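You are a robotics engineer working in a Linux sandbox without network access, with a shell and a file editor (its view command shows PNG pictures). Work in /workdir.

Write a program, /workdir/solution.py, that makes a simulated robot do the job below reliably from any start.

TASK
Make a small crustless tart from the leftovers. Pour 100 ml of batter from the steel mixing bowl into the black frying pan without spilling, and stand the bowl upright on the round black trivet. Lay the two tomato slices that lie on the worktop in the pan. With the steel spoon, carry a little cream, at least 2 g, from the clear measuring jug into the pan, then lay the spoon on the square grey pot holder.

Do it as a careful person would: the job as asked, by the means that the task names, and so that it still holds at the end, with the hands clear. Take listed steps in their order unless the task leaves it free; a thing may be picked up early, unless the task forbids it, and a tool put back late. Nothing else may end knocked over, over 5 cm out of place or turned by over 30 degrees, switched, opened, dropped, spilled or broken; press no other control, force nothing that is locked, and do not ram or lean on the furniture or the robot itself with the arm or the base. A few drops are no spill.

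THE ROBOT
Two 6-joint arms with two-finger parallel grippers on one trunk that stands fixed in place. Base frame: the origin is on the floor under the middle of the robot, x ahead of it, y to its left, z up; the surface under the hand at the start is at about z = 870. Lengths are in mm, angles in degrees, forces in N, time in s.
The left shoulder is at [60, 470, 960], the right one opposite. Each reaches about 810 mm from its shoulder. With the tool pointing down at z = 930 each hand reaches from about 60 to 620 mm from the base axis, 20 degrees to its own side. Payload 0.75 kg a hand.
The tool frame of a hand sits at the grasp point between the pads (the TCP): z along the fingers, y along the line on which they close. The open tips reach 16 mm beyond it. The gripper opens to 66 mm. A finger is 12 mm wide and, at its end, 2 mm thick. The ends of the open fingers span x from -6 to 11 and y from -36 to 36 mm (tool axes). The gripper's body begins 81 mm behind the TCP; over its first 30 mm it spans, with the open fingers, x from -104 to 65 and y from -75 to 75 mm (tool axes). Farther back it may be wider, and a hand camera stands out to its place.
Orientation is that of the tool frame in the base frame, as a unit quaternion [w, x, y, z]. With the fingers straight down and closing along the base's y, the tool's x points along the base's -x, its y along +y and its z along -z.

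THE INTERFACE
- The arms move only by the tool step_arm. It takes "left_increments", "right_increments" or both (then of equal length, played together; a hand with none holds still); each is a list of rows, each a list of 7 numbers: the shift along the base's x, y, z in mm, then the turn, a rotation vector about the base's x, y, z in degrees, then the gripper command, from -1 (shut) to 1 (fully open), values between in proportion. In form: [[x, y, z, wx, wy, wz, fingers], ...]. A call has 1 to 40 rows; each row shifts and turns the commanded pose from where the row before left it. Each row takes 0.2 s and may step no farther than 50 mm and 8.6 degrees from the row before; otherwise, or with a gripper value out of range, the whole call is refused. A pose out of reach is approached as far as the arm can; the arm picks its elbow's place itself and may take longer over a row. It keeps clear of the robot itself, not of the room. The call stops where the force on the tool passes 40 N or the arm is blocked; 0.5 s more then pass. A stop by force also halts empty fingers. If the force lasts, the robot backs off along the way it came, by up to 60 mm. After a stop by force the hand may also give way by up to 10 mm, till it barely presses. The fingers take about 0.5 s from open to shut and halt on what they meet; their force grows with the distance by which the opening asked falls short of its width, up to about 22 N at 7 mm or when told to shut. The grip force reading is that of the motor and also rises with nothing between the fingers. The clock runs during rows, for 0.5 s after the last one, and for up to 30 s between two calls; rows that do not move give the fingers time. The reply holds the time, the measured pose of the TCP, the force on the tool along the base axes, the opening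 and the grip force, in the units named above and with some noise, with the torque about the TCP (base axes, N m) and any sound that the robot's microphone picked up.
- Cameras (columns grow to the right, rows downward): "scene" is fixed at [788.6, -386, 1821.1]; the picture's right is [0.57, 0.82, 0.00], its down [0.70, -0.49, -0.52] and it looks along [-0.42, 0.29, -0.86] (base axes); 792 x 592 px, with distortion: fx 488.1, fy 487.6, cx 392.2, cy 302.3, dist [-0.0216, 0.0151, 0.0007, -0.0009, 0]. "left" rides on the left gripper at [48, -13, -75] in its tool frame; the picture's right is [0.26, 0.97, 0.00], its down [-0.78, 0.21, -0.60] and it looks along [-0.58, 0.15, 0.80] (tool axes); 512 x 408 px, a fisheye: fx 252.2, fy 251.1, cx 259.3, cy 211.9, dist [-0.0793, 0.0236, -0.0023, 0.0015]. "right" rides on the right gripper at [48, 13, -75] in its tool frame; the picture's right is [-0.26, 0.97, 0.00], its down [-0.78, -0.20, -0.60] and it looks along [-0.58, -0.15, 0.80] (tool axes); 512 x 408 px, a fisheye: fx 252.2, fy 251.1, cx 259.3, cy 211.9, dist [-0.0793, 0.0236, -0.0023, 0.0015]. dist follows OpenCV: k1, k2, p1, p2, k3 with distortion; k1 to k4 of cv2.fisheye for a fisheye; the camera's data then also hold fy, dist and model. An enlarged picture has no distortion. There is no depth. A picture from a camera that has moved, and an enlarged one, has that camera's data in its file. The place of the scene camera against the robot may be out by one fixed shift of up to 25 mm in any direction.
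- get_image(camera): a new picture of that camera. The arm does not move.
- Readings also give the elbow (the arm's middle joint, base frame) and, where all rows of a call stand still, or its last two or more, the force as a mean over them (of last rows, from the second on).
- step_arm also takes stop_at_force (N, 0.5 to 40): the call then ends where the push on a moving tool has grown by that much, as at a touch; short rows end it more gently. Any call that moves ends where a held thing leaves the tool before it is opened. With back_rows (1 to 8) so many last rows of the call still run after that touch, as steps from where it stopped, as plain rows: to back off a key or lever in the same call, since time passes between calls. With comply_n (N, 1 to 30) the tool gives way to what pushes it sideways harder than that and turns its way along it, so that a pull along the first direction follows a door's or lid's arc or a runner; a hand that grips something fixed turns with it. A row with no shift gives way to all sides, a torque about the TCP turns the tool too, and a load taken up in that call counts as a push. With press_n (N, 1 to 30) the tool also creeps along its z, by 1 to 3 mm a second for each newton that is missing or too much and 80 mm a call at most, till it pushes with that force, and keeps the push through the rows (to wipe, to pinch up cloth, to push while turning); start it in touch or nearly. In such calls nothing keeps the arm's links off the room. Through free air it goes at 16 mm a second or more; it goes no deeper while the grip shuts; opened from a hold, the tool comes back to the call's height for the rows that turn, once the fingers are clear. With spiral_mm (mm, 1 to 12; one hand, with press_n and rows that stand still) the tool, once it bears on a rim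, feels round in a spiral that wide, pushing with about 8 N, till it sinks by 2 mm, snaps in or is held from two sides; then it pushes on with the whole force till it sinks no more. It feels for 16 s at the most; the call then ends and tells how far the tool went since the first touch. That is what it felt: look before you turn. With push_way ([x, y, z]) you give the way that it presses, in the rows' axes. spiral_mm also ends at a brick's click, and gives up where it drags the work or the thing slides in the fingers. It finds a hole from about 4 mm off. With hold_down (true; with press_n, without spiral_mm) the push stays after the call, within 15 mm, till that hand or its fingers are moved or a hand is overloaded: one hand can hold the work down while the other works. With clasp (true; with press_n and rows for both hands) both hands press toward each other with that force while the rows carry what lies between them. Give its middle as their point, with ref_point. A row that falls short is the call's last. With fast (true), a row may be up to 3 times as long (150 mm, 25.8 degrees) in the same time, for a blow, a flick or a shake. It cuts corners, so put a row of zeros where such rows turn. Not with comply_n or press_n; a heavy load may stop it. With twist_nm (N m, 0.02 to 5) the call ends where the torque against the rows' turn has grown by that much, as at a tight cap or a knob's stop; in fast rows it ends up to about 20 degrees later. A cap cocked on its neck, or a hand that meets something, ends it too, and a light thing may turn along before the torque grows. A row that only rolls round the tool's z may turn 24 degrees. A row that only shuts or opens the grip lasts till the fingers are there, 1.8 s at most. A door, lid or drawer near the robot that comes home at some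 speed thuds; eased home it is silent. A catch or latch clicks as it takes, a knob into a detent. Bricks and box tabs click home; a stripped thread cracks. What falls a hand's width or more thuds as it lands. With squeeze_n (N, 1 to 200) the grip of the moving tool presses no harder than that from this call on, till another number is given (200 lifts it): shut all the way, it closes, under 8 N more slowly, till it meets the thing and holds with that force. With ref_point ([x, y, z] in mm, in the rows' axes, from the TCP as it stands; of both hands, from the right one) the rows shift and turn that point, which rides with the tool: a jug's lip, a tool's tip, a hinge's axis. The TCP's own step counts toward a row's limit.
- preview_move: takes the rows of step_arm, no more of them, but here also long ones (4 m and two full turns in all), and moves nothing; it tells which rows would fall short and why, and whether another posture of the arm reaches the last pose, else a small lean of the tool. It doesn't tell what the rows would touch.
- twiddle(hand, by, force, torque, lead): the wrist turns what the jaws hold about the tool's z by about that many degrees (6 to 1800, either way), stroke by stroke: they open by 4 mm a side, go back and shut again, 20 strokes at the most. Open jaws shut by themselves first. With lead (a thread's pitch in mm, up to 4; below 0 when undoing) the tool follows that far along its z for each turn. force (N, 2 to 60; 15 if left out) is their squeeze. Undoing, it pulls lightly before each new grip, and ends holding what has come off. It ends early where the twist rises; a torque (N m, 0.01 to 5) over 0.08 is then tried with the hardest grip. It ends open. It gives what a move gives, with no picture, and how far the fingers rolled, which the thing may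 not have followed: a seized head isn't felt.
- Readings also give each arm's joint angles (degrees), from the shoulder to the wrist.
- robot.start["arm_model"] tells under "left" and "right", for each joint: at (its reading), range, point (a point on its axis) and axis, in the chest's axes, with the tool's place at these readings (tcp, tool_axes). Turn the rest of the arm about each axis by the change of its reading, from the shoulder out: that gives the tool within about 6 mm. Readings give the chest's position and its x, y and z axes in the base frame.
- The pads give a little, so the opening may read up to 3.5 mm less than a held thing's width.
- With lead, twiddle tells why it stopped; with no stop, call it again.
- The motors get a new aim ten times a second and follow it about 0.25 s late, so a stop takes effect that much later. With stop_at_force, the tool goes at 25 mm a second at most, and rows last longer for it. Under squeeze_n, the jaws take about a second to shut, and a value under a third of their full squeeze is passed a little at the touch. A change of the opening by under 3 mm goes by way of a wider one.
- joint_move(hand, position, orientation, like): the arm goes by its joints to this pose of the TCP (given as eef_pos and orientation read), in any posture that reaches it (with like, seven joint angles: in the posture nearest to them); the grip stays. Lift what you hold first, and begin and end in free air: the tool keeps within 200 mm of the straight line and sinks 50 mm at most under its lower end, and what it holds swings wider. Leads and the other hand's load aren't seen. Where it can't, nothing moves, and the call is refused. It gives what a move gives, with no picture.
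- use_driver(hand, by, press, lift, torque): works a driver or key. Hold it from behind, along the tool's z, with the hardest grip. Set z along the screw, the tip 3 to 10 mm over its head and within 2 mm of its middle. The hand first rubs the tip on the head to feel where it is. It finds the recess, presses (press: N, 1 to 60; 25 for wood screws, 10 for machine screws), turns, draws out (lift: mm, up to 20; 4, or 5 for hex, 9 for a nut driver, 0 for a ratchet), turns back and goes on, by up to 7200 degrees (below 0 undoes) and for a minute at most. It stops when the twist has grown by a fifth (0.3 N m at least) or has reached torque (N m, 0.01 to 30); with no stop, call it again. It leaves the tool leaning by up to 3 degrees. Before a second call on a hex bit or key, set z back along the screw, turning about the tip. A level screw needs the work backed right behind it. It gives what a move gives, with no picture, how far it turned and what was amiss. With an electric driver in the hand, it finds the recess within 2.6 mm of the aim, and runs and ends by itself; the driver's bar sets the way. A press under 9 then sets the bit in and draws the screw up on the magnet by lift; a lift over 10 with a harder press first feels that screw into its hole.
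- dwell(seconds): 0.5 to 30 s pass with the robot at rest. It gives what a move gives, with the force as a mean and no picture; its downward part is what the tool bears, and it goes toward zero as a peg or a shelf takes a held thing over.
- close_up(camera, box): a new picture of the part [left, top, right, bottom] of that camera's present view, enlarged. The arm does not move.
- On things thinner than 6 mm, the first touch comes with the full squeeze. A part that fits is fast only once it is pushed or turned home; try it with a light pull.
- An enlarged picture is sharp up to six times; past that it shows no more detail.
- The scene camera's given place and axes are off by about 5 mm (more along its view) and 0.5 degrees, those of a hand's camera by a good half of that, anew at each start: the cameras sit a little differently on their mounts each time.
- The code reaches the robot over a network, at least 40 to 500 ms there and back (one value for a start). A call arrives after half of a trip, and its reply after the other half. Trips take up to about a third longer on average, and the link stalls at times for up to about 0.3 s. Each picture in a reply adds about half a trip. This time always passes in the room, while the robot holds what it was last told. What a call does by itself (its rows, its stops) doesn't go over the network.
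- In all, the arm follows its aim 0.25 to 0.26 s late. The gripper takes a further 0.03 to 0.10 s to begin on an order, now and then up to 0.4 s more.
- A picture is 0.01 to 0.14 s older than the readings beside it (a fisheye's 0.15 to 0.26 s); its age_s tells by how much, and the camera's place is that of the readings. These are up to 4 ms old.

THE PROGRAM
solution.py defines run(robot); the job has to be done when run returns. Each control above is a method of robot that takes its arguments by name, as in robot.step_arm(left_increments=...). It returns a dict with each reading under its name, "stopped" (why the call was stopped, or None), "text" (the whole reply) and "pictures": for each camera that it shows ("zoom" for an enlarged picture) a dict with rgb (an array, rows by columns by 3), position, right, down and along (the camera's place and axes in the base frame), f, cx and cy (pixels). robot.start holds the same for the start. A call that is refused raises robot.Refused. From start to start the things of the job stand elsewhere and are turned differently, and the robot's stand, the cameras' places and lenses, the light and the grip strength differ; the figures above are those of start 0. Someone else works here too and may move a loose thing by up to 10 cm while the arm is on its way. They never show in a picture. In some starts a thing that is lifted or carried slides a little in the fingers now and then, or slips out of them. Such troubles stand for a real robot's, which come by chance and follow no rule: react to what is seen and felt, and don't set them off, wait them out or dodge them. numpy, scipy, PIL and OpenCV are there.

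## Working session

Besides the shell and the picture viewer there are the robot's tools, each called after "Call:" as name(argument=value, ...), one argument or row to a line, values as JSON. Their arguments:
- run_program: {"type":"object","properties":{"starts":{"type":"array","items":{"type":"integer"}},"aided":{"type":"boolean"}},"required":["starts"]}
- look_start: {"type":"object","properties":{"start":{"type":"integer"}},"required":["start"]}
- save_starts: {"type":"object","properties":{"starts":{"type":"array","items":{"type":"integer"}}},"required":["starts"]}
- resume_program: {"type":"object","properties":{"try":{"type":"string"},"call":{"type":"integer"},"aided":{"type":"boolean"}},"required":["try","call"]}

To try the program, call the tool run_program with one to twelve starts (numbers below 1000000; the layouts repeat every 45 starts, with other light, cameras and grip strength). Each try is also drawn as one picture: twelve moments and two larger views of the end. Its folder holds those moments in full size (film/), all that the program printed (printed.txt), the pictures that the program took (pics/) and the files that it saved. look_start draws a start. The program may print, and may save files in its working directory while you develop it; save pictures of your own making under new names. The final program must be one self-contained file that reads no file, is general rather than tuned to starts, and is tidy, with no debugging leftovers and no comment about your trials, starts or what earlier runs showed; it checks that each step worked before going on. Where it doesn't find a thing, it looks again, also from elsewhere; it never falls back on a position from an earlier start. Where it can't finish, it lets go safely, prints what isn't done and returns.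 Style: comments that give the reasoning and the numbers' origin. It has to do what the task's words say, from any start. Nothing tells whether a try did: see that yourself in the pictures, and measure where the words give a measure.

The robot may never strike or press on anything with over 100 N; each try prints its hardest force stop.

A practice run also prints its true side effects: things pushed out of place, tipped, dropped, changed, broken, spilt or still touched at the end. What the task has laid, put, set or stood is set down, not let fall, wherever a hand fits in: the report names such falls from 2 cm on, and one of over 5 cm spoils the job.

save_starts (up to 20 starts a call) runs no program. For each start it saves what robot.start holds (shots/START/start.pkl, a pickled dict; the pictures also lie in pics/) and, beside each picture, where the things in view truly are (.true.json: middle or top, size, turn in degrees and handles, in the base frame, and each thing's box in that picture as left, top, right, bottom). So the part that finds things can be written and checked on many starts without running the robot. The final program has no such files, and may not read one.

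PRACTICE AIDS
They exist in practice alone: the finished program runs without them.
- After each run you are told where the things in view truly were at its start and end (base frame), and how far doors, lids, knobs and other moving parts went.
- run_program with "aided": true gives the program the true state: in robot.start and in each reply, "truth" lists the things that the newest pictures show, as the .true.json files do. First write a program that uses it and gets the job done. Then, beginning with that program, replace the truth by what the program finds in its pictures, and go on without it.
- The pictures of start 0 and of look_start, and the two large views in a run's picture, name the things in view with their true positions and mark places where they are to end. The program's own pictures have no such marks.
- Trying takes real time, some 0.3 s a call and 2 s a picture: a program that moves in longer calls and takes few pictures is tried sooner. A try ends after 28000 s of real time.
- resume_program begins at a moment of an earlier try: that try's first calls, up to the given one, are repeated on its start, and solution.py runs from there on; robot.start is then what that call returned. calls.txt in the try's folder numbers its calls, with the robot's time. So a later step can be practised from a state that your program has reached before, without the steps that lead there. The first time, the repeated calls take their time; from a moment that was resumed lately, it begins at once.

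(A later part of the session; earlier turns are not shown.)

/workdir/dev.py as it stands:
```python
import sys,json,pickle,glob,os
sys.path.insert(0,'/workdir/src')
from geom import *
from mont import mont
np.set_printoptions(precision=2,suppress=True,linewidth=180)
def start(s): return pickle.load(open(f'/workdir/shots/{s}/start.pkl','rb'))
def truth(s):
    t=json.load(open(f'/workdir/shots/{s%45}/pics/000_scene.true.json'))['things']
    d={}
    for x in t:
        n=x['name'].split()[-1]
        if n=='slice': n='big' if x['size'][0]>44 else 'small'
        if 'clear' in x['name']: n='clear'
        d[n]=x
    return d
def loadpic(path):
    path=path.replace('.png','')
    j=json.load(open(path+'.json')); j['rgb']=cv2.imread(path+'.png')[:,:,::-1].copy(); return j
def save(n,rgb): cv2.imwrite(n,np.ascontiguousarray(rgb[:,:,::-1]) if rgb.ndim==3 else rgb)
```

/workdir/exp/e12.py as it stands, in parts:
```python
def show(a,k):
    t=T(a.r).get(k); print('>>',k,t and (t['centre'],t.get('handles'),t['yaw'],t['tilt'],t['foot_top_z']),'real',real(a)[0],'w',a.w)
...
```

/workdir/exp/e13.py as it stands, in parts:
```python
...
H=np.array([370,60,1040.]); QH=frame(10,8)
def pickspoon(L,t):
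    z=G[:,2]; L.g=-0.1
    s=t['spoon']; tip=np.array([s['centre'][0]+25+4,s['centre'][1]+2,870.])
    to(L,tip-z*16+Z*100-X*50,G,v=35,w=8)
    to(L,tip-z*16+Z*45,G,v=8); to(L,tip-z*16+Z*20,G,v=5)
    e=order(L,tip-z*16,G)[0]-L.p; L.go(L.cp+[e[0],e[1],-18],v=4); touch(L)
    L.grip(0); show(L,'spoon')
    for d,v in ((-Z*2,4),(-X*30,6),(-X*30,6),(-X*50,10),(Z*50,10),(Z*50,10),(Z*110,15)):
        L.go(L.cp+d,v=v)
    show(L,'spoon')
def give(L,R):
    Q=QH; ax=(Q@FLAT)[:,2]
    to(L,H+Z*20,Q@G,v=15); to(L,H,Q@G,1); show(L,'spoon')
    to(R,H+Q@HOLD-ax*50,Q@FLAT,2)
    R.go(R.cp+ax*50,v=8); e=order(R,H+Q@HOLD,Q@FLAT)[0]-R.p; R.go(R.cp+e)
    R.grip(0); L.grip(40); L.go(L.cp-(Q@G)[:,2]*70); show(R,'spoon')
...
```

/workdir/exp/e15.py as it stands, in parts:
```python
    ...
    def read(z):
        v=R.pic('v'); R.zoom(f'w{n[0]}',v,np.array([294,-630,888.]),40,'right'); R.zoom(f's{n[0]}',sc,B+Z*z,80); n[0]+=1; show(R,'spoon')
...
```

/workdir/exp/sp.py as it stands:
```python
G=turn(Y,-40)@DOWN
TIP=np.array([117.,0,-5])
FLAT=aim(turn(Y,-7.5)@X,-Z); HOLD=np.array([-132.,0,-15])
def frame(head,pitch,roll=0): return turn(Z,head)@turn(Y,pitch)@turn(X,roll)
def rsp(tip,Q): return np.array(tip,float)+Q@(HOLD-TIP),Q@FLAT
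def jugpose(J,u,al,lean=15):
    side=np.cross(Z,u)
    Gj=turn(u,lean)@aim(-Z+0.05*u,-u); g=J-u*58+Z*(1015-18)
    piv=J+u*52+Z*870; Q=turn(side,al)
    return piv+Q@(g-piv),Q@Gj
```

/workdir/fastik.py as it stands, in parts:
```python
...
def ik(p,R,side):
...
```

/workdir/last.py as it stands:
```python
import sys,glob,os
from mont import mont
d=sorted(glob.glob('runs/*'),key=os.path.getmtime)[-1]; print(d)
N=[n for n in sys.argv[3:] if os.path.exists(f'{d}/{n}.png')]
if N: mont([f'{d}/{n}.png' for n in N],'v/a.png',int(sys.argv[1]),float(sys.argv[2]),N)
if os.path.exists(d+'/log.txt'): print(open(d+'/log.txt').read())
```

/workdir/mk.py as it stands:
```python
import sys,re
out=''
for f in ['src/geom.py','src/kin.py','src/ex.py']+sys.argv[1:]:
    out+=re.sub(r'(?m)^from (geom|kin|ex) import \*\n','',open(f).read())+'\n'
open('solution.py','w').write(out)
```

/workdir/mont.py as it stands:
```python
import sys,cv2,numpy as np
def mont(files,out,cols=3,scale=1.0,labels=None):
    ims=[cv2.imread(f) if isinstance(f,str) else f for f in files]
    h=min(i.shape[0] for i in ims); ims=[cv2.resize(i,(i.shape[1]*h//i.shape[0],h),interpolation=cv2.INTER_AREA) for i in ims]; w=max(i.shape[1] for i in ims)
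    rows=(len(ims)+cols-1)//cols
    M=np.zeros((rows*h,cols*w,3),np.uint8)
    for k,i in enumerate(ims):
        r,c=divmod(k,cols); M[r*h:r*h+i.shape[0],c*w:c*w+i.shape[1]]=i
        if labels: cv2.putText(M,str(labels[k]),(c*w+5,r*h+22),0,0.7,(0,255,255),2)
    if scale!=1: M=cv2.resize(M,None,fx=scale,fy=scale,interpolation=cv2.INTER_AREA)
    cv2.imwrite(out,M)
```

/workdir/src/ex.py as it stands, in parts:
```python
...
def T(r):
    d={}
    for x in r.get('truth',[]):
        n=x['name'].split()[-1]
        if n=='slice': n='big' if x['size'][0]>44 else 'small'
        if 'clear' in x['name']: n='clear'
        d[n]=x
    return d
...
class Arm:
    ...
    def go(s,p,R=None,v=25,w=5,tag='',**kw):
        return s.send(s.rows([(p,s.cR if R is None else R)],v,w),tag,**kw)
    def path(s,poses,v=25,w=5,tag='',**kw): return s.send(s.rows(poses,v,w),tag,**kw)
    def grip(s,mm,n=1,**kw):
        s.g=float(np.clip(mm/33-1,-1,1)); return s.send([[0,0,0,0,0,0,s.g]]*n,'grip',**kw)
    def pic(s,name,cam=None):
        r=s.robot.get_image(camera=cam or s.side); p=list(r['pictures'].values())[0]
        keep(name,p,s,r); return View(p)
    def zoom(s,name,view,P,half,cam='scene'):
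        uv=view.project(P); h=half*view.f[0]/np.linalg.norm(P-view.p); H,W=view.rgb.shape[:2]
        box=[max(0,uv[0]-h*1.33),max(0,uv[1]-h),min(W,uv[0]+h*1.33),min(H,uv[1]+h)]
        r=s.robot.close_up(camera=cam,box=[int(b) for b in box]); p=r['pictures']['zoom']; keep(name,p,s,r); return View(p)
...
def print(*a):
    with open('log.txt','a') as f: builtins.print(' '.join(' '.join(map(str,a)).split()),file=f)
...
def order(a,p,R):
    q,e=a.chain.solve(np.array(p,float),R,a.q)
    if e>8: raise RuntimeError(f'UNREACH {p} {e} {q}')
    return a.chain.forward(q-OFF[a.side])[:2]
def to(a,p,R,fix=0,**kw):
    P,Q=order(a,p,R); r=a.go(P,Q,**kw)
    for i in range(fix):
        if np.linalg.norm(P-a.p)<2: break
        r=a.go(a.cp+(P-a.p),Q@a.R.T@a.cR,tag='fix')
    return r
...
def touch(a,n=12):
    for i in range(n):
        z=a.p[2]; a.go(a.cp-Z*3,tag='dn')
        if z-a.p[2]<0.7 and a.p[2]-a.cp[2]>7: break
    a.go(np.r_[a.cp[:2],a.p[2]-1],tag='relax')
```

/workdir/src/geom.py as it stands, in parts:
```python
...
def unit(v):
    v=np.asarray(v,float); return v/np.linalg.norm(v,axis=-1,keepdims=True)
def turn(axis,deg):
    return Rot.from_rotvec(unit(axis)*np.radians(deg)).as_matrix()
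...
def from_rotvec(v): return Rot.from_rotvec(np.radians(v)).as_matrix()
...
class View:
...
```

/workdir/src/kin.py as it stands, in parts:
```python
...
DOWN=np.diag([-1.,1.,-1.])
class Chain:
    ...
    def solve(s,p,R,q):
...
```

Call:
resume_program(
  try="029_start30",
  call=73,
  aided=true,
)

```text
start 30: the program ran to its end; ended at 338 s after 63 calls; force stops 0; side effects: cream jug tipped; spilled 4 ml or g; cream jug was pushed out of place; spoon is still touched; cream jug is still touched; something was spilt; picture: runs/037_start30/film.png
truly, at the start (base frame, mm): steel mixing bowl middle [338.0, -319.0, 922.0], turned 76.0 degrees; frying pan middle [578.0, -30.0, 913.0], turned 0.0 degrees; trivet middle [600.0, -290.0, 879.0], turned -90.0 degrees; tomato slice middle [269.0, -51.0, 873.0], turned -28.0 degrees; tomato slice middle [273.0, 80.0, 873.0], turned 45.0 degrees; steel spoon middle [344.0, 146.0, 881.0], turned -1.0 degrees; measuring jug middle [440.0, 216.0, 942.0], turned -90.0 degrees; pot holder middle [370.0, 448.0, 876.0], turned -41.0 degrees
truly, at the end (base frame, mm): steel mixing bowl middle [415.0, -640.0, 940.0], turned 20.0 degrees; frying pan middle [578.0, -30.0, 913.0], turned 0.0 degrees; trivet middle [600.0, -290.0, 879.0], turned -90.0 degrees; tomato slice middle [269.0, -51.0, 873.0], turned -28.0 degrees; tomato slice middle [273.0, 80.0, 873.0], turned 45.0 degrees; steel spoon middle [340.0, -140.0, 1099.0], turned 0.0 degrees; measuring jug middle [393.0, 168.0, 949.0], turned -75.0 degrees; pot holder middle [370.0, 448.0, 876.0], turned -41.0 degrees
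truly, parts that move: kitchen scale tare button slides from 0 (shut) to 2 (open) mm: -0 at the start, -0 to -0 on the way, -0 at the end; top worktop drawer slides from 0 (shut) to 475 (open) mm: 0 at the start, 0 to 0 on the way, 0 at the end
```

```bash
cd /workdir && python3 last.py 4 0.4 {a,b}{0,1,2,3} w{0,1,2,3}l w{0,1,2,3} d{0,1,2,3} | grep -E '^(>>|jug|spoon)'
```

```text
jug ([391.0, 170.0, 950.0], -76.0, 43, [827.0, 1072.0]) real [ 391.4 188.4 1032.7]
spoon ([328.0, 118.0, 968.0], 41.0, 20, [911.0, 1025.0]) real [ 249.2 39.3 1003.2]
spoon ([315.0, 100.0, 988.0], 40.0, 5, [966.0, 1010.0]) real [231.9 20.1 990.5]
spoon ([383.0, -606.0, 1057.0], -77.0, 58, [937.0, 1178.0]) real [ 364.9 -531.4 1155.5]
spoon ([331.0, 112.0, 968.0], 37.0, 21, [909.0, 1026.0]) real [ 248.2 39. 1003.8]
spoon ([279.0, 64.0, 987.0], 38.0, 5, [964.0, 1009.0]) real [194.3 -13.6 990. ]
spoon ([381.0, -608.0, 1058.0], -80.0, 58, [937.0, 1179.0]) real [ 364.9 -532.7 1156.4]
spoon ([330.0, 111.0, 967.0], 36.0, 20, [910.0, 1025.0]) real [ 246.8 38.2 1002.7]
spoon ([278.0, 63.0, 986.0], 38.0, 5, [965.0, 1008.0]) real [193.2 -15.1 989. ]
spoon ([378.0, -610.0, 1057.0], -81.0, 58, [935.0, 1178.0]) real [ 362.7 -534.2 1154.3]
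spoon ([329.0, 109.0, 968.0], 36.0, 20, [911.0, 1024.0]) real [ 244.9 36.4 1002.8]
spoon ([280.0, 61.0, 998.0], 37.0, 10, [964.0, 1031.0]) real [ 194.7 -15.9 1010.9]
spoon ([375.0, -609.0, 1056.0], -83.0, 58, [934.0, 1178.0]) real [ 361.2 -533.8 1154.2]
```

View /workdir/v/a.png

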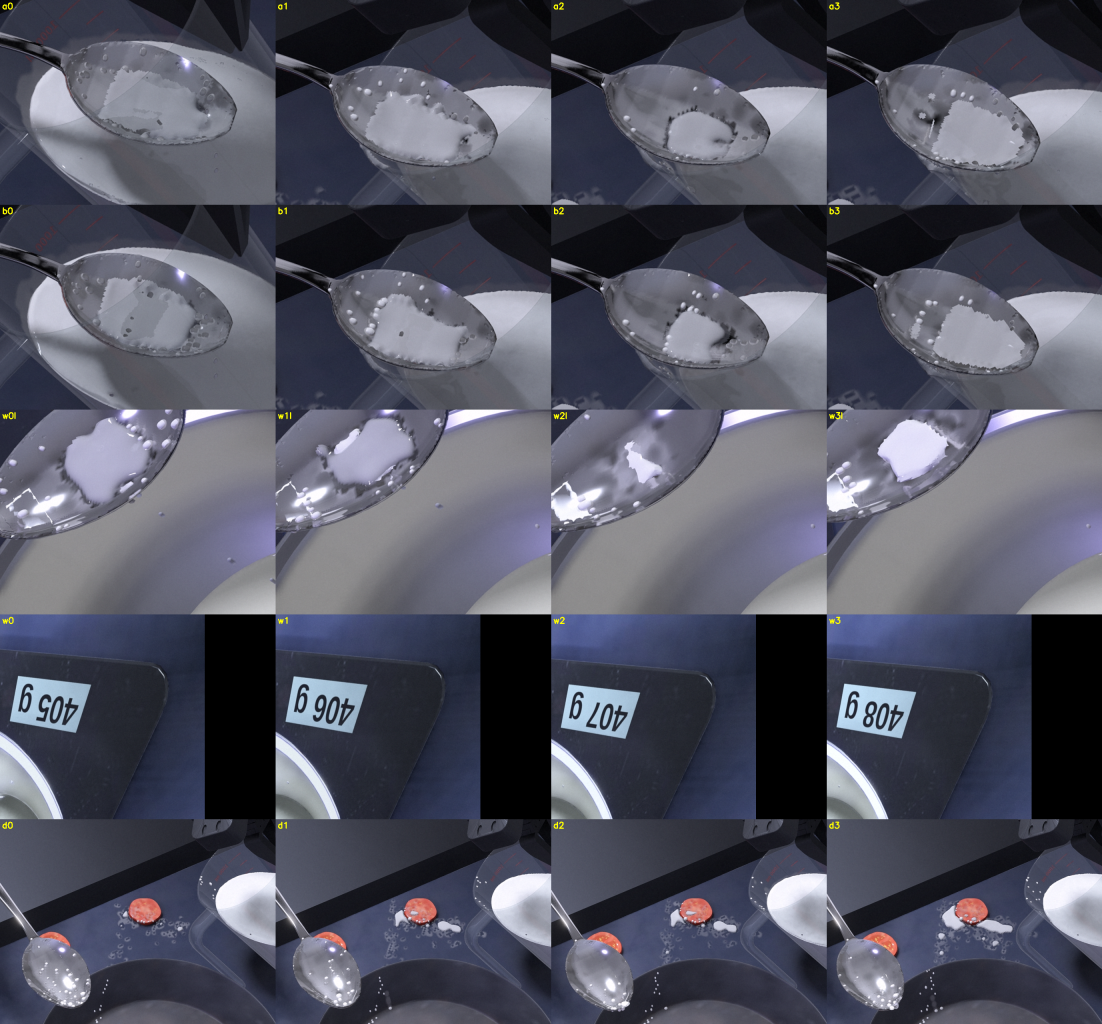

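```bash
cd /workdir
cat > exp/e16.py <<'E'
def run(robot):
    L,R=Arm(robot,'left'),Arm(robot,'right')
    R.cp=R.p-[-1.3,0,-5.4]; R.cR=from_rotvec([2.8,-.4,0])@R.R; L.cp=L.p-[-.4,1.1,2.8]; L.cR=from_rotvec([1.3,-2.4,-.5])@L.R
    sc=L.pic('sc','scene'); J=np.array([440,231,0.]); u=unit([-1,-1,0])
    W=lambda *w:[order(R,*rsp(J+u*d+Z*z,frame(45,p))) for d,z,p in w]
    for k,(al,dip,up,v) in enumerate(((40,(30,915,32),(45,985,12),20),(40,(18,930,23),(45,985,5),20),(45,(18,932,22),(45,978,5),20),(45,(20,940,19),(45,978,5),20),
            (45,(28,922,22),(45,985,12),20),(45,(35,913,28),(45,985,12),20),(45,(28,922,32),(45,985,12),20),(45,(35,913,28),(45,985,18),20))):
        to(L,*jugpose(J,u,al),v=4)
        R.path(W((200,1010,8),(90,992,14),(30,960,19),dip),v=15,w=3); show(R,'spoon'); R.zoom(f'a{k}',sc,J+u*80+Z*960,50)
        R.path(W(up),v=v,w=8)
        R.path(W((70,995,up[2]),(170,1000,up[2])),v=20,w=3)
        R.zoom(f'b{k}',sc,J+u*210+Z*1000,50)
        R.path(W((200,960,50)),v=30,w=8); robot.dwell(seconds=1); R.zoom(f'd{k}',sc,J+u*200+Z*870,90)
E
python3 mk.py exp/sp.py exp/e16.py; python3 -c "
from dev import *
S=set()
for s in range(45):
    t=truth(s); p=np.array(t['pan']['centre'][:2])-[88,0]; j=np.array(t['jug']['centre'][:2]); S.add((tuple(p),t['pan']['yaw'],tuple(j-p),t['jug']['yaw'],tuple(np.array(t['spoon']['centre'][:2])-j)))
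for x in sorted(S): print(x)
" | sed 's/np.float64//g'
```

```text
(((490.0), (-30.0)), 0.0, ((-50.0), (246.0)), -90.0, ((-96.0), (-70.0)))
(((490.0), (-30.0)), 0.0, ((-20.0), (310.0)), -179.0, ((-125.0), (-128.0)))
(((490.0), (20.0)), 0.0, ((-74.0), (294.0)), 177.0, ((-71.0), (-112.0)))
(((490.0), (20.0)), 0.0, ((-50.0), (246.0)), -90.0, ((-96.0), (-70.0)))
(((540.0), (-30.0)), 0.0, ((-50.0), (246.0)), -90.0, ((-96.0), (-70.0)))
(((540.0), (20.0)), 0.0, ((-50.0), (246.0)), -90.0, ((-96.0), (-70.0)))
(((590.0), (-30.0)), 0.0, ((-64.0), (295.0)), 174.0, ((-81.0), (-113.0)))
(((590.0), (-30.0)), 0.0, ((-50.0), (246.0)), -90.0, ((-96.0), (-70.0)))
```

Call:
resume_program(
  try="017_start30",
  call=51,
  aided=true,
)

```text
start 30: the program ran to its end; ended at 199 s after 73 calls; force stops 0; side effects: cream jug tipped; spilled 18 ml or g; cream jug was pushed out of place; spoon is still touched; cream jug is still touched; something was spilt; picture: runs/038_start30/film.png
truly, at the start (base frame, mm): steel mixing bowl middle [338.0, -319.0, 922.0], turned 76.0 degrees; frying pan middle [578.0, -30.0, 913.0], turned 0.0 degrees; trivet middle [600.0, -290.0, 879.0], turned -90.0 degrees; tomato slice middle [269.0, -51.0, 873.0], turned -28.0 degrees; tomato slice middle [273.0, 80.0, 873.0], turned 45.0 degrees; steel spoon middle [344.0, 146.0, 881.0], turned -1.0 degrees; measuring jug middle [440.0, 216.0, 942.0], turned -90.0 degrees; pot holder middle [370.0, 448.0, 876.0], turned -41.0 degrees
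truly, at the end (base frame, mm): steel mixing bowl middle [338.0, -319.0, 922.0], turned 76.0 degrees; frying pan middle [578.0, -30.0, 913.0], turned 0.0 degrees; trivet middle [600.0, -290.0, 879.0], turned -90.0 degrees; tomato slice middle [269.0, -51.0, 873.0], turned -28.0 degrees; tomato slice middle [273.0, 80.0, 873.0], turned 45.0 degrees; steel spoon middle [243.0, 30.0, 1057.0], turned 44.0 degrees; measuring jug middle [392.0, 171.0, 955.0], turned -81.0 degrees; pot holder middle [370.0, 448.0, 876.0], turned -41.0 degrees
```

```bash
cd /workdir && python3 last.py 8 0.3 {a,b,d}{0,1,2,3,4,5,6,7} | grep -E '^(>>|jug|spoon)'
```

```text
spoon ([337.0, 132.0, 982.0], 45.0, 29, [907.0, 1057.0]) real [ 262.8 54.2 1034.9]
spoon ([337.0, 131.0, 979.0], 44.0, 20, [922.0, 1036.0]) real [ 257.6 49.8 1014.8]
spoon ([337.0, 129.0, 979.0], 44.0, 19, [924.0, 1033.0]) real [ 256.3 48. 1012.1]
spoon ([334.0, 126.0, 978.0], 44.0, 16, [929.0, 1026.0]) real [ 251.7 44.2 1006.2]
spoon ([333.0, 121.0, 974.0], 44.0, 18, [922.0, 1025.0]) real [ 249.8 40.9 1004.9]
spoon ([333.0, 121.0, 972.0], 44.0, 24, [907.0, 1038.0]) real [ 253.6 43.6 1016.5]
spoon ([343.0, 131.0, 987.0], 44.0, 28, [913.0, 1061.0]) real [ 264.3 55.8 1039.1]
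spoon ([336.0, 121.0, 972.0], 44.0, 24, [907.0, 1036.0]) real [ 254.6 44. 1015.3]
```

View /workdir/v/a.png

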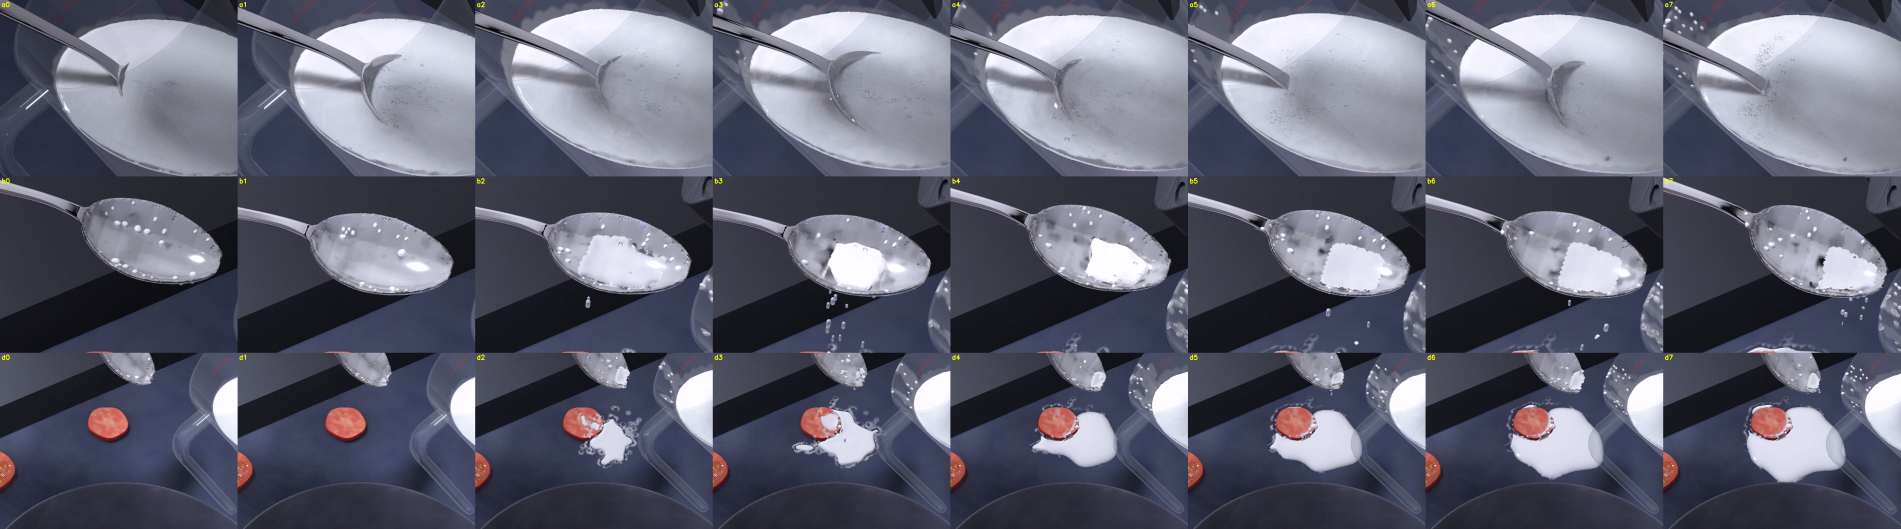

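```bash
cd /workdir
cat > ik2.py <<'E'
import sys; sys.path.insert(0,'src')
from fastik import *
np.set_printoptions(precision=0,suppress=True,linewidth=200)
exec(open('exp/sp.py').read().split('def show')[0])
def flip(q):
    w=lambda a:(a+180)%360-180
    return np.r_[q[:3],w(q[3]+180),-q[4],w(q[5]+180)]
for pan in ((490,-30),(590,-30),(490,20),(540,20)):
    pan=np.r_[pan,0.]; print('PAN',pan)
    hd=80; u=-turn(Z,hd)@X; J=pan+[0,266,0]
    for d,z,p in ((200,1005,12),(90,990,14),(30,920,24),(45,985,12),(185,995,12),(215,930,35),(215,915,55)):
        q,s=ik(*rsp(J+u*d+Z*z,frame(hd,p)),'right'); print('  R',(d,z,p),q,flip(q)[3:],round(s))
    for lean in (15,):
      for yaw,al,JJ in ((50,0,J-[50,5,0]),(0,0,J),(0,25,J),(0,47,J)):
        q,s=ik(*jugpose(JJ,turn(Z,yaw)@u,al,lean),'left'); print('  L',lean,yaw,al,q,round(s))
print('handover')
for H in ((370,60,1040),(340,120,1060),(330,170,1060)):
  for hd in (10,30,50,70):
    for p in (15,30):
        H=np.array(H,float); Q=frame(hd,p); q,s=ik(H+Q@HOLD,Q@FLAT,'right'); ql,sl=ik(H,Q@G,'left'); print(H,hd,p,'R',q,flip(q)[3:],round(s),'L',ql,round(sl))
E
python3 ik2.py
```

```text
PAN [490. -30.   0.]
  R (200, 1005, 12) [ 13.   6. 123. 101.  70. 140.] [-79. -70. -40.] 264
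  R (90, 990, 14) [ 28.  15. 109. 108.  55. 142.] [-72. -55. -38.] 209
  R (30, 920, 24) [ 36.  23.  95.  97.  42. 155.] [-83. -42. -25.] 156
  R (45, 985, 12) [ 33.  22. 104. 114.  53. 138.] [-66. -53. -42.] 187
  R (185, 995, 12) [ 15.   9. 122. 103.  68. 138.] [-77. -68. -42.] 261
  R (215, 930, 35) [ 19.   1. 109.  70.  56. 174.] [-110.  -56.   -6.] 209
  R (215, 915, 55) [  32.    9.   79.   34.   65. -145.] [-146.  -65.   35.] 103
  L 15 50 0 [ 37.   3.  99. -15.  71.  80.] 171
  L 15 0 0 [22. 13. 86. -0. 65. 12.] 126
  L 15 0 25 [ 40.  23.  67. -26.  87.  27.] 70
  L 15 0 47 [ 51.  44.  39. -46. 110.  23.] 18
PAN [590. -30.   0.]
  R (200, 1005, 12) [ 10.  22.  99.  96.  71. 149.] [-84. -71. -31.] 170
  R (90, 990, 14) [ 23.  30.  85.  98.  58. 154.] [-82. -58. -26.] 121
  R (30, 920, 24) [ 30.  39.  68.  83.  48. 172.] [-97. -48.  -8.] 74
  R (45, 985, 12) [ 27.  36.  78. 102.  55. 153.] [-78. -55. -27.] 101
  R (185, 995, 12) [ 12.  24.  98.  98.  69. 148.] [-82. -69. -32.] 167
  R (215, 930, 35) [ 15.  18.  86.  66.  62. 179.] [-114.  -62.   -1.] 124
  R (215, 915, 55) [  26.   29.   47.   34.   78. -144.] [-146.  -78.   36.] 30
  L 15 50 0 [ 29.  19.  77. -13.  76.  71.] 97
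  L 15 0 0 [18. 34. 54.  1. 77.  7.] 41
  L 15 0 25 [ 33.  53.  13. -27. 105.  10.] -3
  L 15 0 47 [ 44.  58.  13. -49. 112.   9.] -46
PAN [490.  20.   0.]
  R (200, 1005, 12) [ 21.   9. 119. 106.  63. 139.] [-74. -63. -41.] 250
  R (90, 990, 14) [ 34.  19. 103. 111.  50. 142.] [-69. -50. -38.] 184
  R (30, 920, 24) [ 41.  29.  86.  95.  37. 160.] [-85. -37. -20.] 125
  R (45, 985, 12) [ 38.  26.  96. 117.  48. 139.] [-63. -48. -41.] 158
  R (185, 995, 12) [ 23.  11. 118. 109.  62. 137.] [-71. -62. -43.] 246
  R (215, 930, 35) [ 27.   4. 105.  70.  49. 178.] [-110.  -49.   -2.] 192
  R (215, 915, 55) [  37.   15.   71.   30.   64. -138.] [-150.  -64.   42.] 80
  L 15 50 0 [ 30.  -2. 106. -14.  69.  74.] 194
  L 15 0 0 [15. 10. 91.  2. 64.  5.] 140
  L 15 0 25 [ 35.  17.  77. -26.  82.  24.] 96
  L 15 0 47 [ 48.  32.  59. -45. 101.  27.] 53
PAN [540.  20.   0.]
  R (200, 1005, 12) [ 18.  16. 108. 103.  64. 144.] [-77. -64. -36.] 205
  R (90, 990, 14) [ 31.  26.  92. 105.  51. 149.] [-75. -51. -31.] 143
  R (30, 920, 24) [ 38.  36.  74.  87.  40. 169.] [-93. -40. -11.] 87
  R (45, 985, 12) [ 35.  33.  84. 109.  49. 147.] [-71. -49. -33.] 118
  R (185, 995, 12) [ 20.  18. 107. 105.  63. 142.] [-75. -63. -38.] 200
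  R (215, 930, 35) [ 24.  12.  94.  68.  53. 180.] [-112.  -53.   -0.] 152
  R (215, 915, 55) [  34.   24.   56.   31.   70. -139.] [-149.  -70.   41.] 46
  L 15 50 0 [ 26.   6.  96. -13.  70.  69.] 157
  L 15 0 0 [14. 19. 77.  2. 68.  3.] 97
  L 15 0 25 [ 31.  26.  62. -26.  85.  18.] 59
  L 15 0 47 [ 44.  42.  41. -46. 104.  18.] 20
handover
[ 370.   60. 1040.] 10 15 R [ 92.  28.  83. -86.  80.  21.] [  94.  -80. -159.] 116 L [ 62.  25.  62. -24.  85.  72.] 58
[ 370.   60. 1040.] 10 30 R [ 89.  25.  73. -69.  77.   3.] [ 111.  -77. -177.] 85 L [56. 30. 50. -9. 95. 65.] 35
[ 370.   60. 1040.] 30 15 R [  86.   10.  112. -102.   57.   33.] [  78.  -57. -147.] 219 L [ 62.  33.  49. -25.  98.  89.] 33
[ 370.   60. 1040.] 30 30 R [ 83.   6. 100. -74.  50.   3.] [ 106.  -50. -177.] 172 L [ 57.  34.  44. -10. 101.  85.] 25
[ 370.   60. 1040.] 50 15 R [  71.   -2.  127. -142.   34.   59.] [  38.  -34. -121.] 286 L [ 62.  44.  29. -26. 115. 102.] 7
[ 370.   60. 1040.] 50 30 R [ 69.  -5. 114. -74.  18.  -9.] [106. -18. 171.] 227 L [ 57.  38.  36. -10. 108. 104.] 14
[ 370.   60. 1040.] 70 15 R [ 48.  -1. 127. 140.  35. 122.] [-40. -35. -58.] 284 L [ 60.  53.  13. -24. 128. 117.] -16
[ 370.   60. 1040.] 70 30 R [  50.   -5.  113.   74.   19. -172.] [-106.  -19.    8.] 226 L [ 56.  44.  26.  -9. 116. 123.] 5
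[ 340.  120. 1060.] 10 15 R [ 95.  40.  59. -83.  84.   8.] [  97.  -84. -172.] 52 L [ 62.  11.  80. -24.  82.  73.] 105
[ 340.  120. 1060.] 10 30 R [ 92.  40.  42. -67.  86. -10.] [113. -86. 170.] 22 L [55. 15. 71. -9. 90. 65.] 81
[ 340.  120. 1060.] 30 15 R [ 91.  18.  95. -95.  60.  23.] [  85.  -60. -157.] 156 L [ 62.  17.  71. -25.  93.  91.] 81
[ 340.  120. 1060.] 30 30 R [ 88.  16.  82. -68.  57.  -5.] [112. -57. 175.] 112 L [ 56.  17.  68. -10.  94.  85.] 72
[ 340.  120. 1060.] 50 15 R [  79.    5.  115. -124.   35.   43.] [  56.  -35. -137.] 232 L [ 61.  23.  61. -24. 104. 107.] 56
[ 340.  120. 1060.] 50 30 R [ 77.   3. 101. -66.  27. -16.] [114. -27. 164.] 175 L [ 56.  20.  63. -10.  99. 104.] 62
[ 340.  120. 1060.] 70 15 R [ 59.   2. 119. 154.  25. 112.] [-26. -25. -68.] 248 L [ 60.  30.  50. -21. 115. 123.] 35
[ 340.  120. 1060.] 70 30 R [  60.   -0.  104.   46.   13. -139.] [-134.  -13.   41.] 188 L [ 55.  23.  59.  -8. 104. 123.] 52
[ 330.  170. 1060.] 10 15 R [ 95.  59.  22. -82.  87.  -9.] [ 98. -87. 171.] 3 L [ 59.   1.  92. -24.  78.  72.] 145
[ 330.  170. 1060.] 10 30 R [ 93.  56.  13. -67.  92. -21.] [113. -92. 159.] -25 L [52.  5. 84. -9. 86. 63.] 119
[ 330.  170. 1060.] 30 15 R [ 92.  27.  81. -91.  61.  17.] [  89.  -61. -163.] 109 L [ 60.   7.  85. -25.  88.  91.] 121
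[ 330.  170. 1060.] 30 30 R [ 89.  26.  66. -65.  61. -10.] [115. -61. 170.] 68 L [ 53.   7.  81. -10.  90.  83.] 110
[ 330.  170. 1060.] 50 15 R [  81.   13.  104. -117.   35.   36.] [  63.  -35. -144.] 188 L [ 59.  13.  77. -24.  98. 108.] 97
[ 330.  170. 1060.] 50 30 R [ 80.  11.  89. -63.  31. -18.] [117. -31. 162.] 134 L [ 53.  10.  78. -10.  94. 102.] 100
[ 330.  170. 1060.] 70 15 R [ 65.   8. 110. 165.  22. 103.] [-15. -22. -77.] 212 L [ 58.  18.  69. -21. 107. 124.] 76
[ 330.  170. 1060.] 70 30 R [  65.    7.   95.   24.   12. -115.] [-156.  -12.   65.] 154 L [ 52.  12.  75.  -9.  98. 121.] 91
```

```bash
cd /workdir && cat dev.py pose_true.py ba2.py pool1.py; cat exp/e4.py | head -40
```

```text
import sys,json,pickle,glob,os
sys.path.insert(0,'/workdir/src')
from geom import *
from mont import mont
np.set_printoptions(precision=2,suppress=True,linewidth=180)
def start(s): return pickle.load(open(f'/workdir/shots/{s}/start.pkl','rb'))
def truth(s):
    t=json.load(open(f'/workdir/shots/{s%45}/pics/000_scene.true.json'))['things']
    d={}
    for x in t:
        n=x['name'].split()[-1]
        if n=='slice': n='big' if x['size'][0]>44 else 'small'
        if 'clear' in x['name']: n='clear'
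        d[n]=x
    return d
def loadpic(path):
    path=path.replace('.png','')
    j=json.load(open(path+'.json')); j['rgb']=cv2.imread(path+'.png')[:,:,::-1].copy(); return j
def save(n,rgb): cv2.imwrite(n,np.ascontiguousarray(rgb[:,:,::-1]) if rgb.ndim==3 else rgb)
from dev import *
from kin import *
import copy
def finger_mask(v,tcp,R,w):
    m=np.zeros(v.rgb.shape[:2],np.uint8)
    for sg in (1,-1):
        pts=np.array([[-8,-2,18],[8,-2,18],[-8,4,18],[8,4,18],[24,34,-42],[-20,34,-42],[34,40,-50],[30,-2,-60],[-30,-2,-60],[34,44,-80],[-40,44,-80],[-45,-8,-80]],float)
        pts[:,1]=sg*(pts[:,1]+w/2)
        P=pts@R.T+tcp
        t=np.linspace(0,1,6)[:,None,None,None]
        Q=(P[:,None]*t+P[None]*(1-t)).reshape(-1,3)
        cv2.fillConvexPoly(m,cv2.convexHull(v.project(Q).round().astype(np.int32)),1)
    yy,xx=np.indices(m.shape)
    m[np.hypot(xx-v.c[0],yy-v.c[1])>250]=1
    m[:3]=1;m[-3:]=1;m[:,:3]=1;m[:,-3:]=1
    return m==0
def samp(im,uv):
    uv=uv.astype(np.float32)
    sh=uv.shape[:-1]; uv=uv.reshape(-1,sh[-1],2)
    o=cv2.remap(im,uv[...,0],uv[...,1],cv2.INTER_LINEAR)
    return o.reshape(sh+im.shape[2:])
def ring(c,r,n=90,da=0):
    a=np.arange(n)*2*np.pi/n+da
    return np.array(c)+r*np.stack([np.cos(a),np.sin(a),0*a],1)
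G=dict(bowl=(110,973),pan=(140,920),floor=(104,875),trivet=(90,886),big=(23,874),small=(19,874),pool=(66,893))
def circles(T,G=G):
    ctr={k:np.array(T[k]['centre'][:2]) for k in ('bowl','pan','trivet','big','small')}
    ctr['pan']=ctr['pan']-[88,0]; ctr['floor']=ctr['pan']; ctr['pool']=ctr['bowl']
    return {k:(np.r_[ctr[k],G[k][1]],G[k][0]) for k in G}
def moved(v,x,pivot):
    w=copy.copy(v); D=from_rotvec(x[:3]); w.R=D@v.R; w.p=pivot+D@(v.p-pivot)+x[3:6]; return w
def edges(v,lg,ok,c,r,rng):
    n=int(max(24,r*0.9))
    uv=v.project(ring(c,r,n)); t=unit(v.project(ring(c,r,n,0.01))-uv); nn=np.stack([t[:,1],-t[:,0]],1)
    o=np.arange(-rng-1,rng+1.01,0.25)
    U=uv[:,None]+nn[:,None]*o[None,:,None]
    s=samp(lg,U); good=samp(ok.astype(np.float32),U).min(1)>0.99
    g=np.linalg.norm(s[:,8:]-s[:,:-8],axis=2); i=g.argmax(1)
    good&=(i>0)&(i<g.shape[1]-1)&(g.max(1)>0.08)
    return U[np.arange(n),i+4][good]
def resid(v,uv,c,r):
    P=v.on_level(uv,c[2]); d=unit(P-c); Q=c+r*d
    a=v.project(Q); t=unit(v.project(Q+np.cross(Z,d))-a)
    return (uv-a)[:,0]*t[:,1]-(uv-a)[:,1]*t[:,0]
def feat(rgb,s=0.8):
    l=np.log(cv2.GaussianBlur(rgb.astype(np.float32),(0,0),s)+40)
    return np.dstack([l.mean(2),3*(l[...,2]-l[...,0])]).astype(np.float32)
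def true_pose(j,C,names=None):
    v=View(j); tcp=np.array(j['tcp']); R=np.array(j['R']); ok=finger_mask(v,tcp,R,j['w'])
    names=names or list(C)
    lg=feat(v.rgb); l2=feat(v.rgb,1.6)
    gx=cv2.Sobel(l2,-1,1,0)/8*ok[...,None]; gy=cv2.Sobel(l2,-1,0,1)/8*ok[...,None]
    P=np.concatenate([ring(*C[k],int(max(24,C[k][1]*.5))) for k in names]); P2=np.concatenate([ring(*C[k],int(max(24,C[k][1]*.5)),0.01) for k in names])
    t=unit(v.project(P2)-v.project(P))
    a=np.arange(-8,8.1,0.8); cand=np.stack(np.meshgrid(a,a,a),-1).reshape(-1,3); D=from_rotvec(cand)
    q=(np.einsum('kji,nj->kni',D,P-tcp)+tcp-v.p)@v.R; uv=v.pixel(q)
    g=np.linalg.norm(samp(gx,uv)*t[None,:,1:]-samp(gy,uv)*t[None,:,:1],axis=2)
    x=np.r_[cand[np.minimum(g,0.08).sum(1).argmax()],0,0,0]
    for rng in (8,6,4,3,2):
        w=moved(v,x,tcp); E={k:edges(w,lg,ok,*C[k],rng) for k in names}; E={k:e for k,e in E.items() if len(e)>5}
        f=lambda x:np.concatenate([resid(moved(v,x,tcp),e,*C[k]) for k,e in E.items()]+[x[3:]/20])
        x=least_squares(f,x,loss='cauchy',f_scale=rng/3).x
    return x,E,np.median(np.abs(f(x))),ok
if __name__=='__main__':
    data=[];ims=[]
    for s in (0,30,12):
        C=circles(truth(s))
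        for k in range(13):
            j=loadpic(f'runs/005_start{s}/c{k:02d}')
            x,E,e,ok=true_pose(j,C); data.append((s,j,x,E))
            print(s,k,x.round(1),round(e,2),sum(map(len,E.values())))
            if s==0 and k in(0,1,4,7,9,6):
                im=j['rgb'][:,:,::-1].copy(); im[~ok]=im[~ok]//2+60
                for e in E.values():
                    for u in e: im[int(round(u[1])),int(round(u[0]))]=(0,255,0)
                ims.append(im)
    mont(ims,'v/a.png',3); pickle.dump(data,open('v/d.pkl','wb'))
from pose_true import *
G2=dict(bowl=(110.3,975),pan=(140,920),floor=(106,878),trivet=(90,887),big=(24.3,874),small=(20.8,874))
C=circles(truth(30),G2); ch=Chain(start(0),'left'); D=[]
for k in range(5):
    j=loadpic(f'runs/010_start30/c{k}'); x,E,e,ok=true_pose(j,C,['pan','floor','big','small','trivet']); print(x,e,{a:len(b) for a,b in E.items()})
    p,R,pts,ax=ch.forward(np.array(j['q'])); J=np.r_[ax.T,np.radians(np.cross(ax,p-pts).T)]
    if abs(x[2])<10: D.append((View(j),np.array(j['tcp']),J,E))
f=lambda a:np.concatenate([resid(moved(v,J@a,t),e,*C[k]) for v,t,J,E in D for k,e in E.items()]+[a/3])
a=least_squares(f,np.zeros(6),loss='soft_l1').x; print(a,np.median(abs(f(a))))
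ims=[]
for v,t,J,E in D[:4]:
    w=moved(v,J@a,t); ims.append(w.plan(200,520,90,320,885,0.5)[:,:,::-1])
for v,t,J,E in D[:4]:
    w=moved(v,J@a,t); ims.append(np.vstack([w.plan(360,520,110,340,z,0.5)[:,:,::-1] for z in (932,1015)]))
mont(ims,'v/a.png',4)
from pose_true import *
def circ(c,n,r,N=240,da=0):
    a=np.arange(N)*2*np.pi/N+da; u=unit(np.cross(Y,n)); w=np.cross(n,u)
    return c+r*(np.cos(a)[:,None]*u+np.sin(a)[:,None]*w)
def edg(v,lg,c,n,r,rng,pol=0):
    uv=v.project(circ(c,n,r)); nn=unit(v.project(circ(c,n,r,da=0.01))-uv)[:,::-1]*[1,-1]
    nn*=np.sign(((v.project(circ(c,n,r+1))-uv)*nn).sum(1))[:,None]
    o=np.arange(-rng-1,rng+1.01,0.25); U=uv[:,None]+nn[:,None]*o[None,:,None]
    s=samp(lg,U); d=s[:,8:]-s[:,:-8]
    g=np.linalg.norm(d,axis=2) if pol==0 else pol*d[...,0]
    i=g.argmax(1); good=(i>0)&(i<g.shape[1]-1)&(g.max(1)>0.03)&(s[...,0].min(1)>1)
    return U[np.arange(len(uv)),i+4][good]
def res(v,uv,c,n,r):
    d=v.ray(uv); P=v.p+d*(((c-v.p)@n)/(d@n))[:,None]; return np.linalg.norm(P-c,axis=1)-r
ims=[]
for f in ['008_start30/s0','009_start30/s0']+[f'009_start30/w{k}s' for k in range(6)]+['008_start30/s1','008_start30/s3']+[f'009_start30/h{k}' for k in range(1,6)]:
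    j=loadpic('runs/'+f); v=View(j); lg=feat(v.rgb,1.0); c=np.array(j['truth']['bowl']['centre'])+[0,8,52]
    x=np.r_[c,0,0]
    held='h' in f[12:] or f[-2:] in('s1','s3')
    for rng in (30,15,6,3):
        n=unit([x[3],x[4],1]); e=edg(v,lg,x[:3],n,110,rng,-1)
        o=least_squares(lambda x:np.r_[res(v,e,x[:3],unit([x[3],x[4],1]),110),x[3:]*(10 if held else 1e4)],x,loss='cauchy',f_scale=rng/10); x=o.x
    n=unit([x[3],x[4],1])
    best=[]
    for dep in np.arange(80,104,1.):
        rr=np.arange(46,72,0.25); U=np.stack([v.project(circ(x[:3]-n*dep,Z,r)) for r in rr],1); s=samp(lg,U)
        g=np.minimum(np.linalg.norm(s[:,4:]-s[:,:-4],axis=2),0.1).sum(0); best.append((g.max(),dep,rr[g.argmax()+2]))
    _,dep,r=max(best); y=np.array([dep,r,0.]); side=unit(np.cross(Z,c-v.p))
    C=lambda y:x[:3]-n*y[0]+side*y[2]
    for rng in (5,3,2):
        e2=edg(v,lg,C(y),Z,y[1],rng); o2=least_squares(lambda y:res(v,e2,C(y),Z,y[1]),y,loss='cauchy',f_scale=0.3); y=o2.x
    print(f,(x[:3]-c).round(1),np.degrees(x[3:]),np.median(np.abs(o.fun)).round(2),y,len(e2),np.median(np.abs(o2.fun)).round(2))
def run(robot):
    L,R=Arm(robot,'left'),Arm(robot,'right')
    t=T(robot.start); b=np.r_[t['bowl']['centre'][:2],870]; sc=View(robot.start['pictures']['scene'])
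    pan=np.r_[t['pan']['centre'][:2],0]-X*88
    R.zoom('s0',sc,b+Z*80,130)
    L.go([300,300,1130],DOWN)
    take(R,b,unit([-1,-1,0]))
    weigh(R,'w0',sc)
    for k,(th,hold) in enumerate(((58,10),(60,10),(62,10),(64,10),(66,10),(70,10),(95,20)),1):
        R.go(R.cp+Z*30)
        to(R,*pourpose(pan,0),v=15,w=4)
        R.path([order(R,*pourpose(pan,a)) for a in np.linspace(0,50,8)[1:]],w=4)
        R.path([order(R,*pourpose(pan,a)) for a in np.linspace(50,th,6)[1:]],w=1,tag=th)
        R.read(robot.dwell(seconds=hold)); show(R,'bowl'); print('q',R.q)
        R.path([order(R,*pourpose(pan,a)) for a in np.linspace(th,0,10)[1:]],w=4); R.grip(0,5); show(R,'bowl')
        R.zoom(f'h{k}',sc,np.array(T(R.r)['bowl']['centre'])+Z*30,130); R.pic(f'r{k}')
        weigh(R,f'w{k}',sc); R.zoom(f'p{k}',sc,pan+Z*890,150)
```

```bash
cd /workdir && python3 - <<'E'
s=open('exp/e13.py').read()
a=s[s.index('def pickspoon'):s.index('def give')]
open('exp/e17.py','w').write(a+'''
def slice_(robot,A,name,t,pan,sc):
    c=np.r_[t[name]['centre'][:2],870.]; sh=A.chain.shoulder; hd=np.degrees(np.arctan2(*(c-sh)[1::-1]))
    Q=turn(Z,hd)@turn(Y,-15)@DOWN; z=Q[:,2]; A.g=1
    to(A,c-z*16+Z*120,Q,v=35,w=8); to(A,c-z*16+Z*50,Q,1); A.pic(name+'0'); to(A,c-z*16+Z*20,Q,1,v=5); A.pic(name+'1')
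    e=order(A,c-z*16,Q)[0]-A.p; A.go(A.cp+[e[0],e[1],-15],v=4); touch(A); A.pic(name+'2')
    A.grip(0,squeeze_n=8); A.pic(name+'3'); A.go(A.cp+Z*100,v=10); show(A,name); A.pic(name+'4')
    d=unit((pan-sh)*[1,1,0]); Q=turn(Z,np.degrees(np.arctan2(d[1],d[0])))@turn(Y,-30)@DOWN; z=Q[:,2]; c=pan-d*45+Z*878
    to(A,c-z*16+Z*90,Q); to(A,c-z*16+Z*12,Q,1,v=8); show(A,name); A.pic(name+'5'); A.grip(60,squeeze_n=200); show(A,name); A.go(A.cp+Z*100,v=15); A.pic(name+'6'); show(A,name)
def run(robot):
    L,R=Arm(robot,'left'),Arm(robot,'right')
    t=T(robot.start); sc=View(robot.start['pictures']['scene']); pan=np.array([490,-30,0.])
    slice_(robot,R,'big',t,pan,sc); to(R,[300,-200,1150],DOWN)
    slice_(robot,L,'small',t,pan,sc); to(L,[300,150,1100],DOWN)
    pickspoon(L,t)
    H=np.array([340,120,1080.]); Q=frame(40,15); ax=(Q@FLAT)[:,2]
    R.grip(43); R.q=np.array([79,5,115,70,-45,-145.]); p,M=order(R,H+Q@HOLD-ax*90,Q@FLAT); q,_=R.chain.solve(p,M,R.q); print(q)
    x,y,z,w=Rot.from_matrix(M).as_quat()
    r=robot.joint_move(hand='right',position=list(p),orientation=[w,x,y,z],like=list(np.insert(q,2,0))); R.read(r); R.cp=p; R.cR=M; print(r['text'])
    R.go(R.cp); R.go(R.cp)
    to(L,H,Q@G,1); show(L,'spoon'); L.pic('hl'); R.pic('h0')
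    to(R,H+Q@HOLD-ax*50-Z*35,Q@FLAT); R.pic('h1'); to(R,H+Q@HOLD-ax*50+Z*35,Q@FLAT); R.pic('h2')
    to(R,H+Q@HOLD-ax*50,Q@FLAT,2); R.pic('h3')
    R.go(R.cp+ax*50,v=8); e=order(R,H+Q@HOLD,Q@FLAT)[0]-R.p; R.go(R.cp+e); R.pic('h4'); R.zoom('hs',sc,H-X*80,140)
    R.grip(0); assert R.w>1; L.grip(40); L.go(L.cp-(Q@G)[:,2]*70); show(R,'spoon'); R.pic('h5'); L.pic('h6')
''')
E
python3 mk.py exp/sp.py exp/e17.py
```

```text
(no output)
```

Call:
run_program(
  starts=[30],
  aided=true,
)

```text
start 30: the program ran to its end; ended at 111 s after 84 calls; force stops 0; side effects: spoon is still touched; picture: runs/039_start30/film.png
truly, at the start (base frame, mm): steel mixing bowl middle [338.0, -319.0, 922.0], turned 76.0 degrees; frying pan middle [578.0, -30.0, 913.0], turned 0.0 degrees; trivet middle [600.0, -290.0, 879.0], turned -90.0 degrees; tomato slice middle [269.0, -51.0, 873.0], turned -28.0 degrees; tomato slice middle [273.0, 80.0, 873.0], turned 45.0 degrees; steel spoon middle [344.0, 146.0, 881.0], turned -1.0 degrees; measuring jug middle [440.0, 216.0, 942.0], turned -90.0 degrees; pot holder middle [370.0, 448.0, 876.0], turned -41.0 degrees
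truly, at the end (base frame, mm): steel mixing bowl middle [338.0, -319.0, 922.0], turned 76.0 degrees; frying pan middle [578.0, -30.0, 913.0], turned 0.0 degrees; trivet middle [600.0, -290.0, 879.0], turned -90.0 degrees; tomato slice middle [454.0, -64.0, 878.0], turned -46.0 degrees; tomato slice middle [461.0, 4.0, 878.0], turned 49.0 degrees; steel spoon middle [328.0, 108.0, 1080.0], turned 40.0 degrees; measuring jug middle [440.0, 216.0, 942.0], turned -90.0 degrees; pot holder middle [370.0, 448.0, 876.0], turned -41.0 degrees
truly, parts that move: right base cupboard door turns from 0 (shut) to 108 (open) degrees: 0 at the start, 0 to 0 on the way, 0 at the end
```

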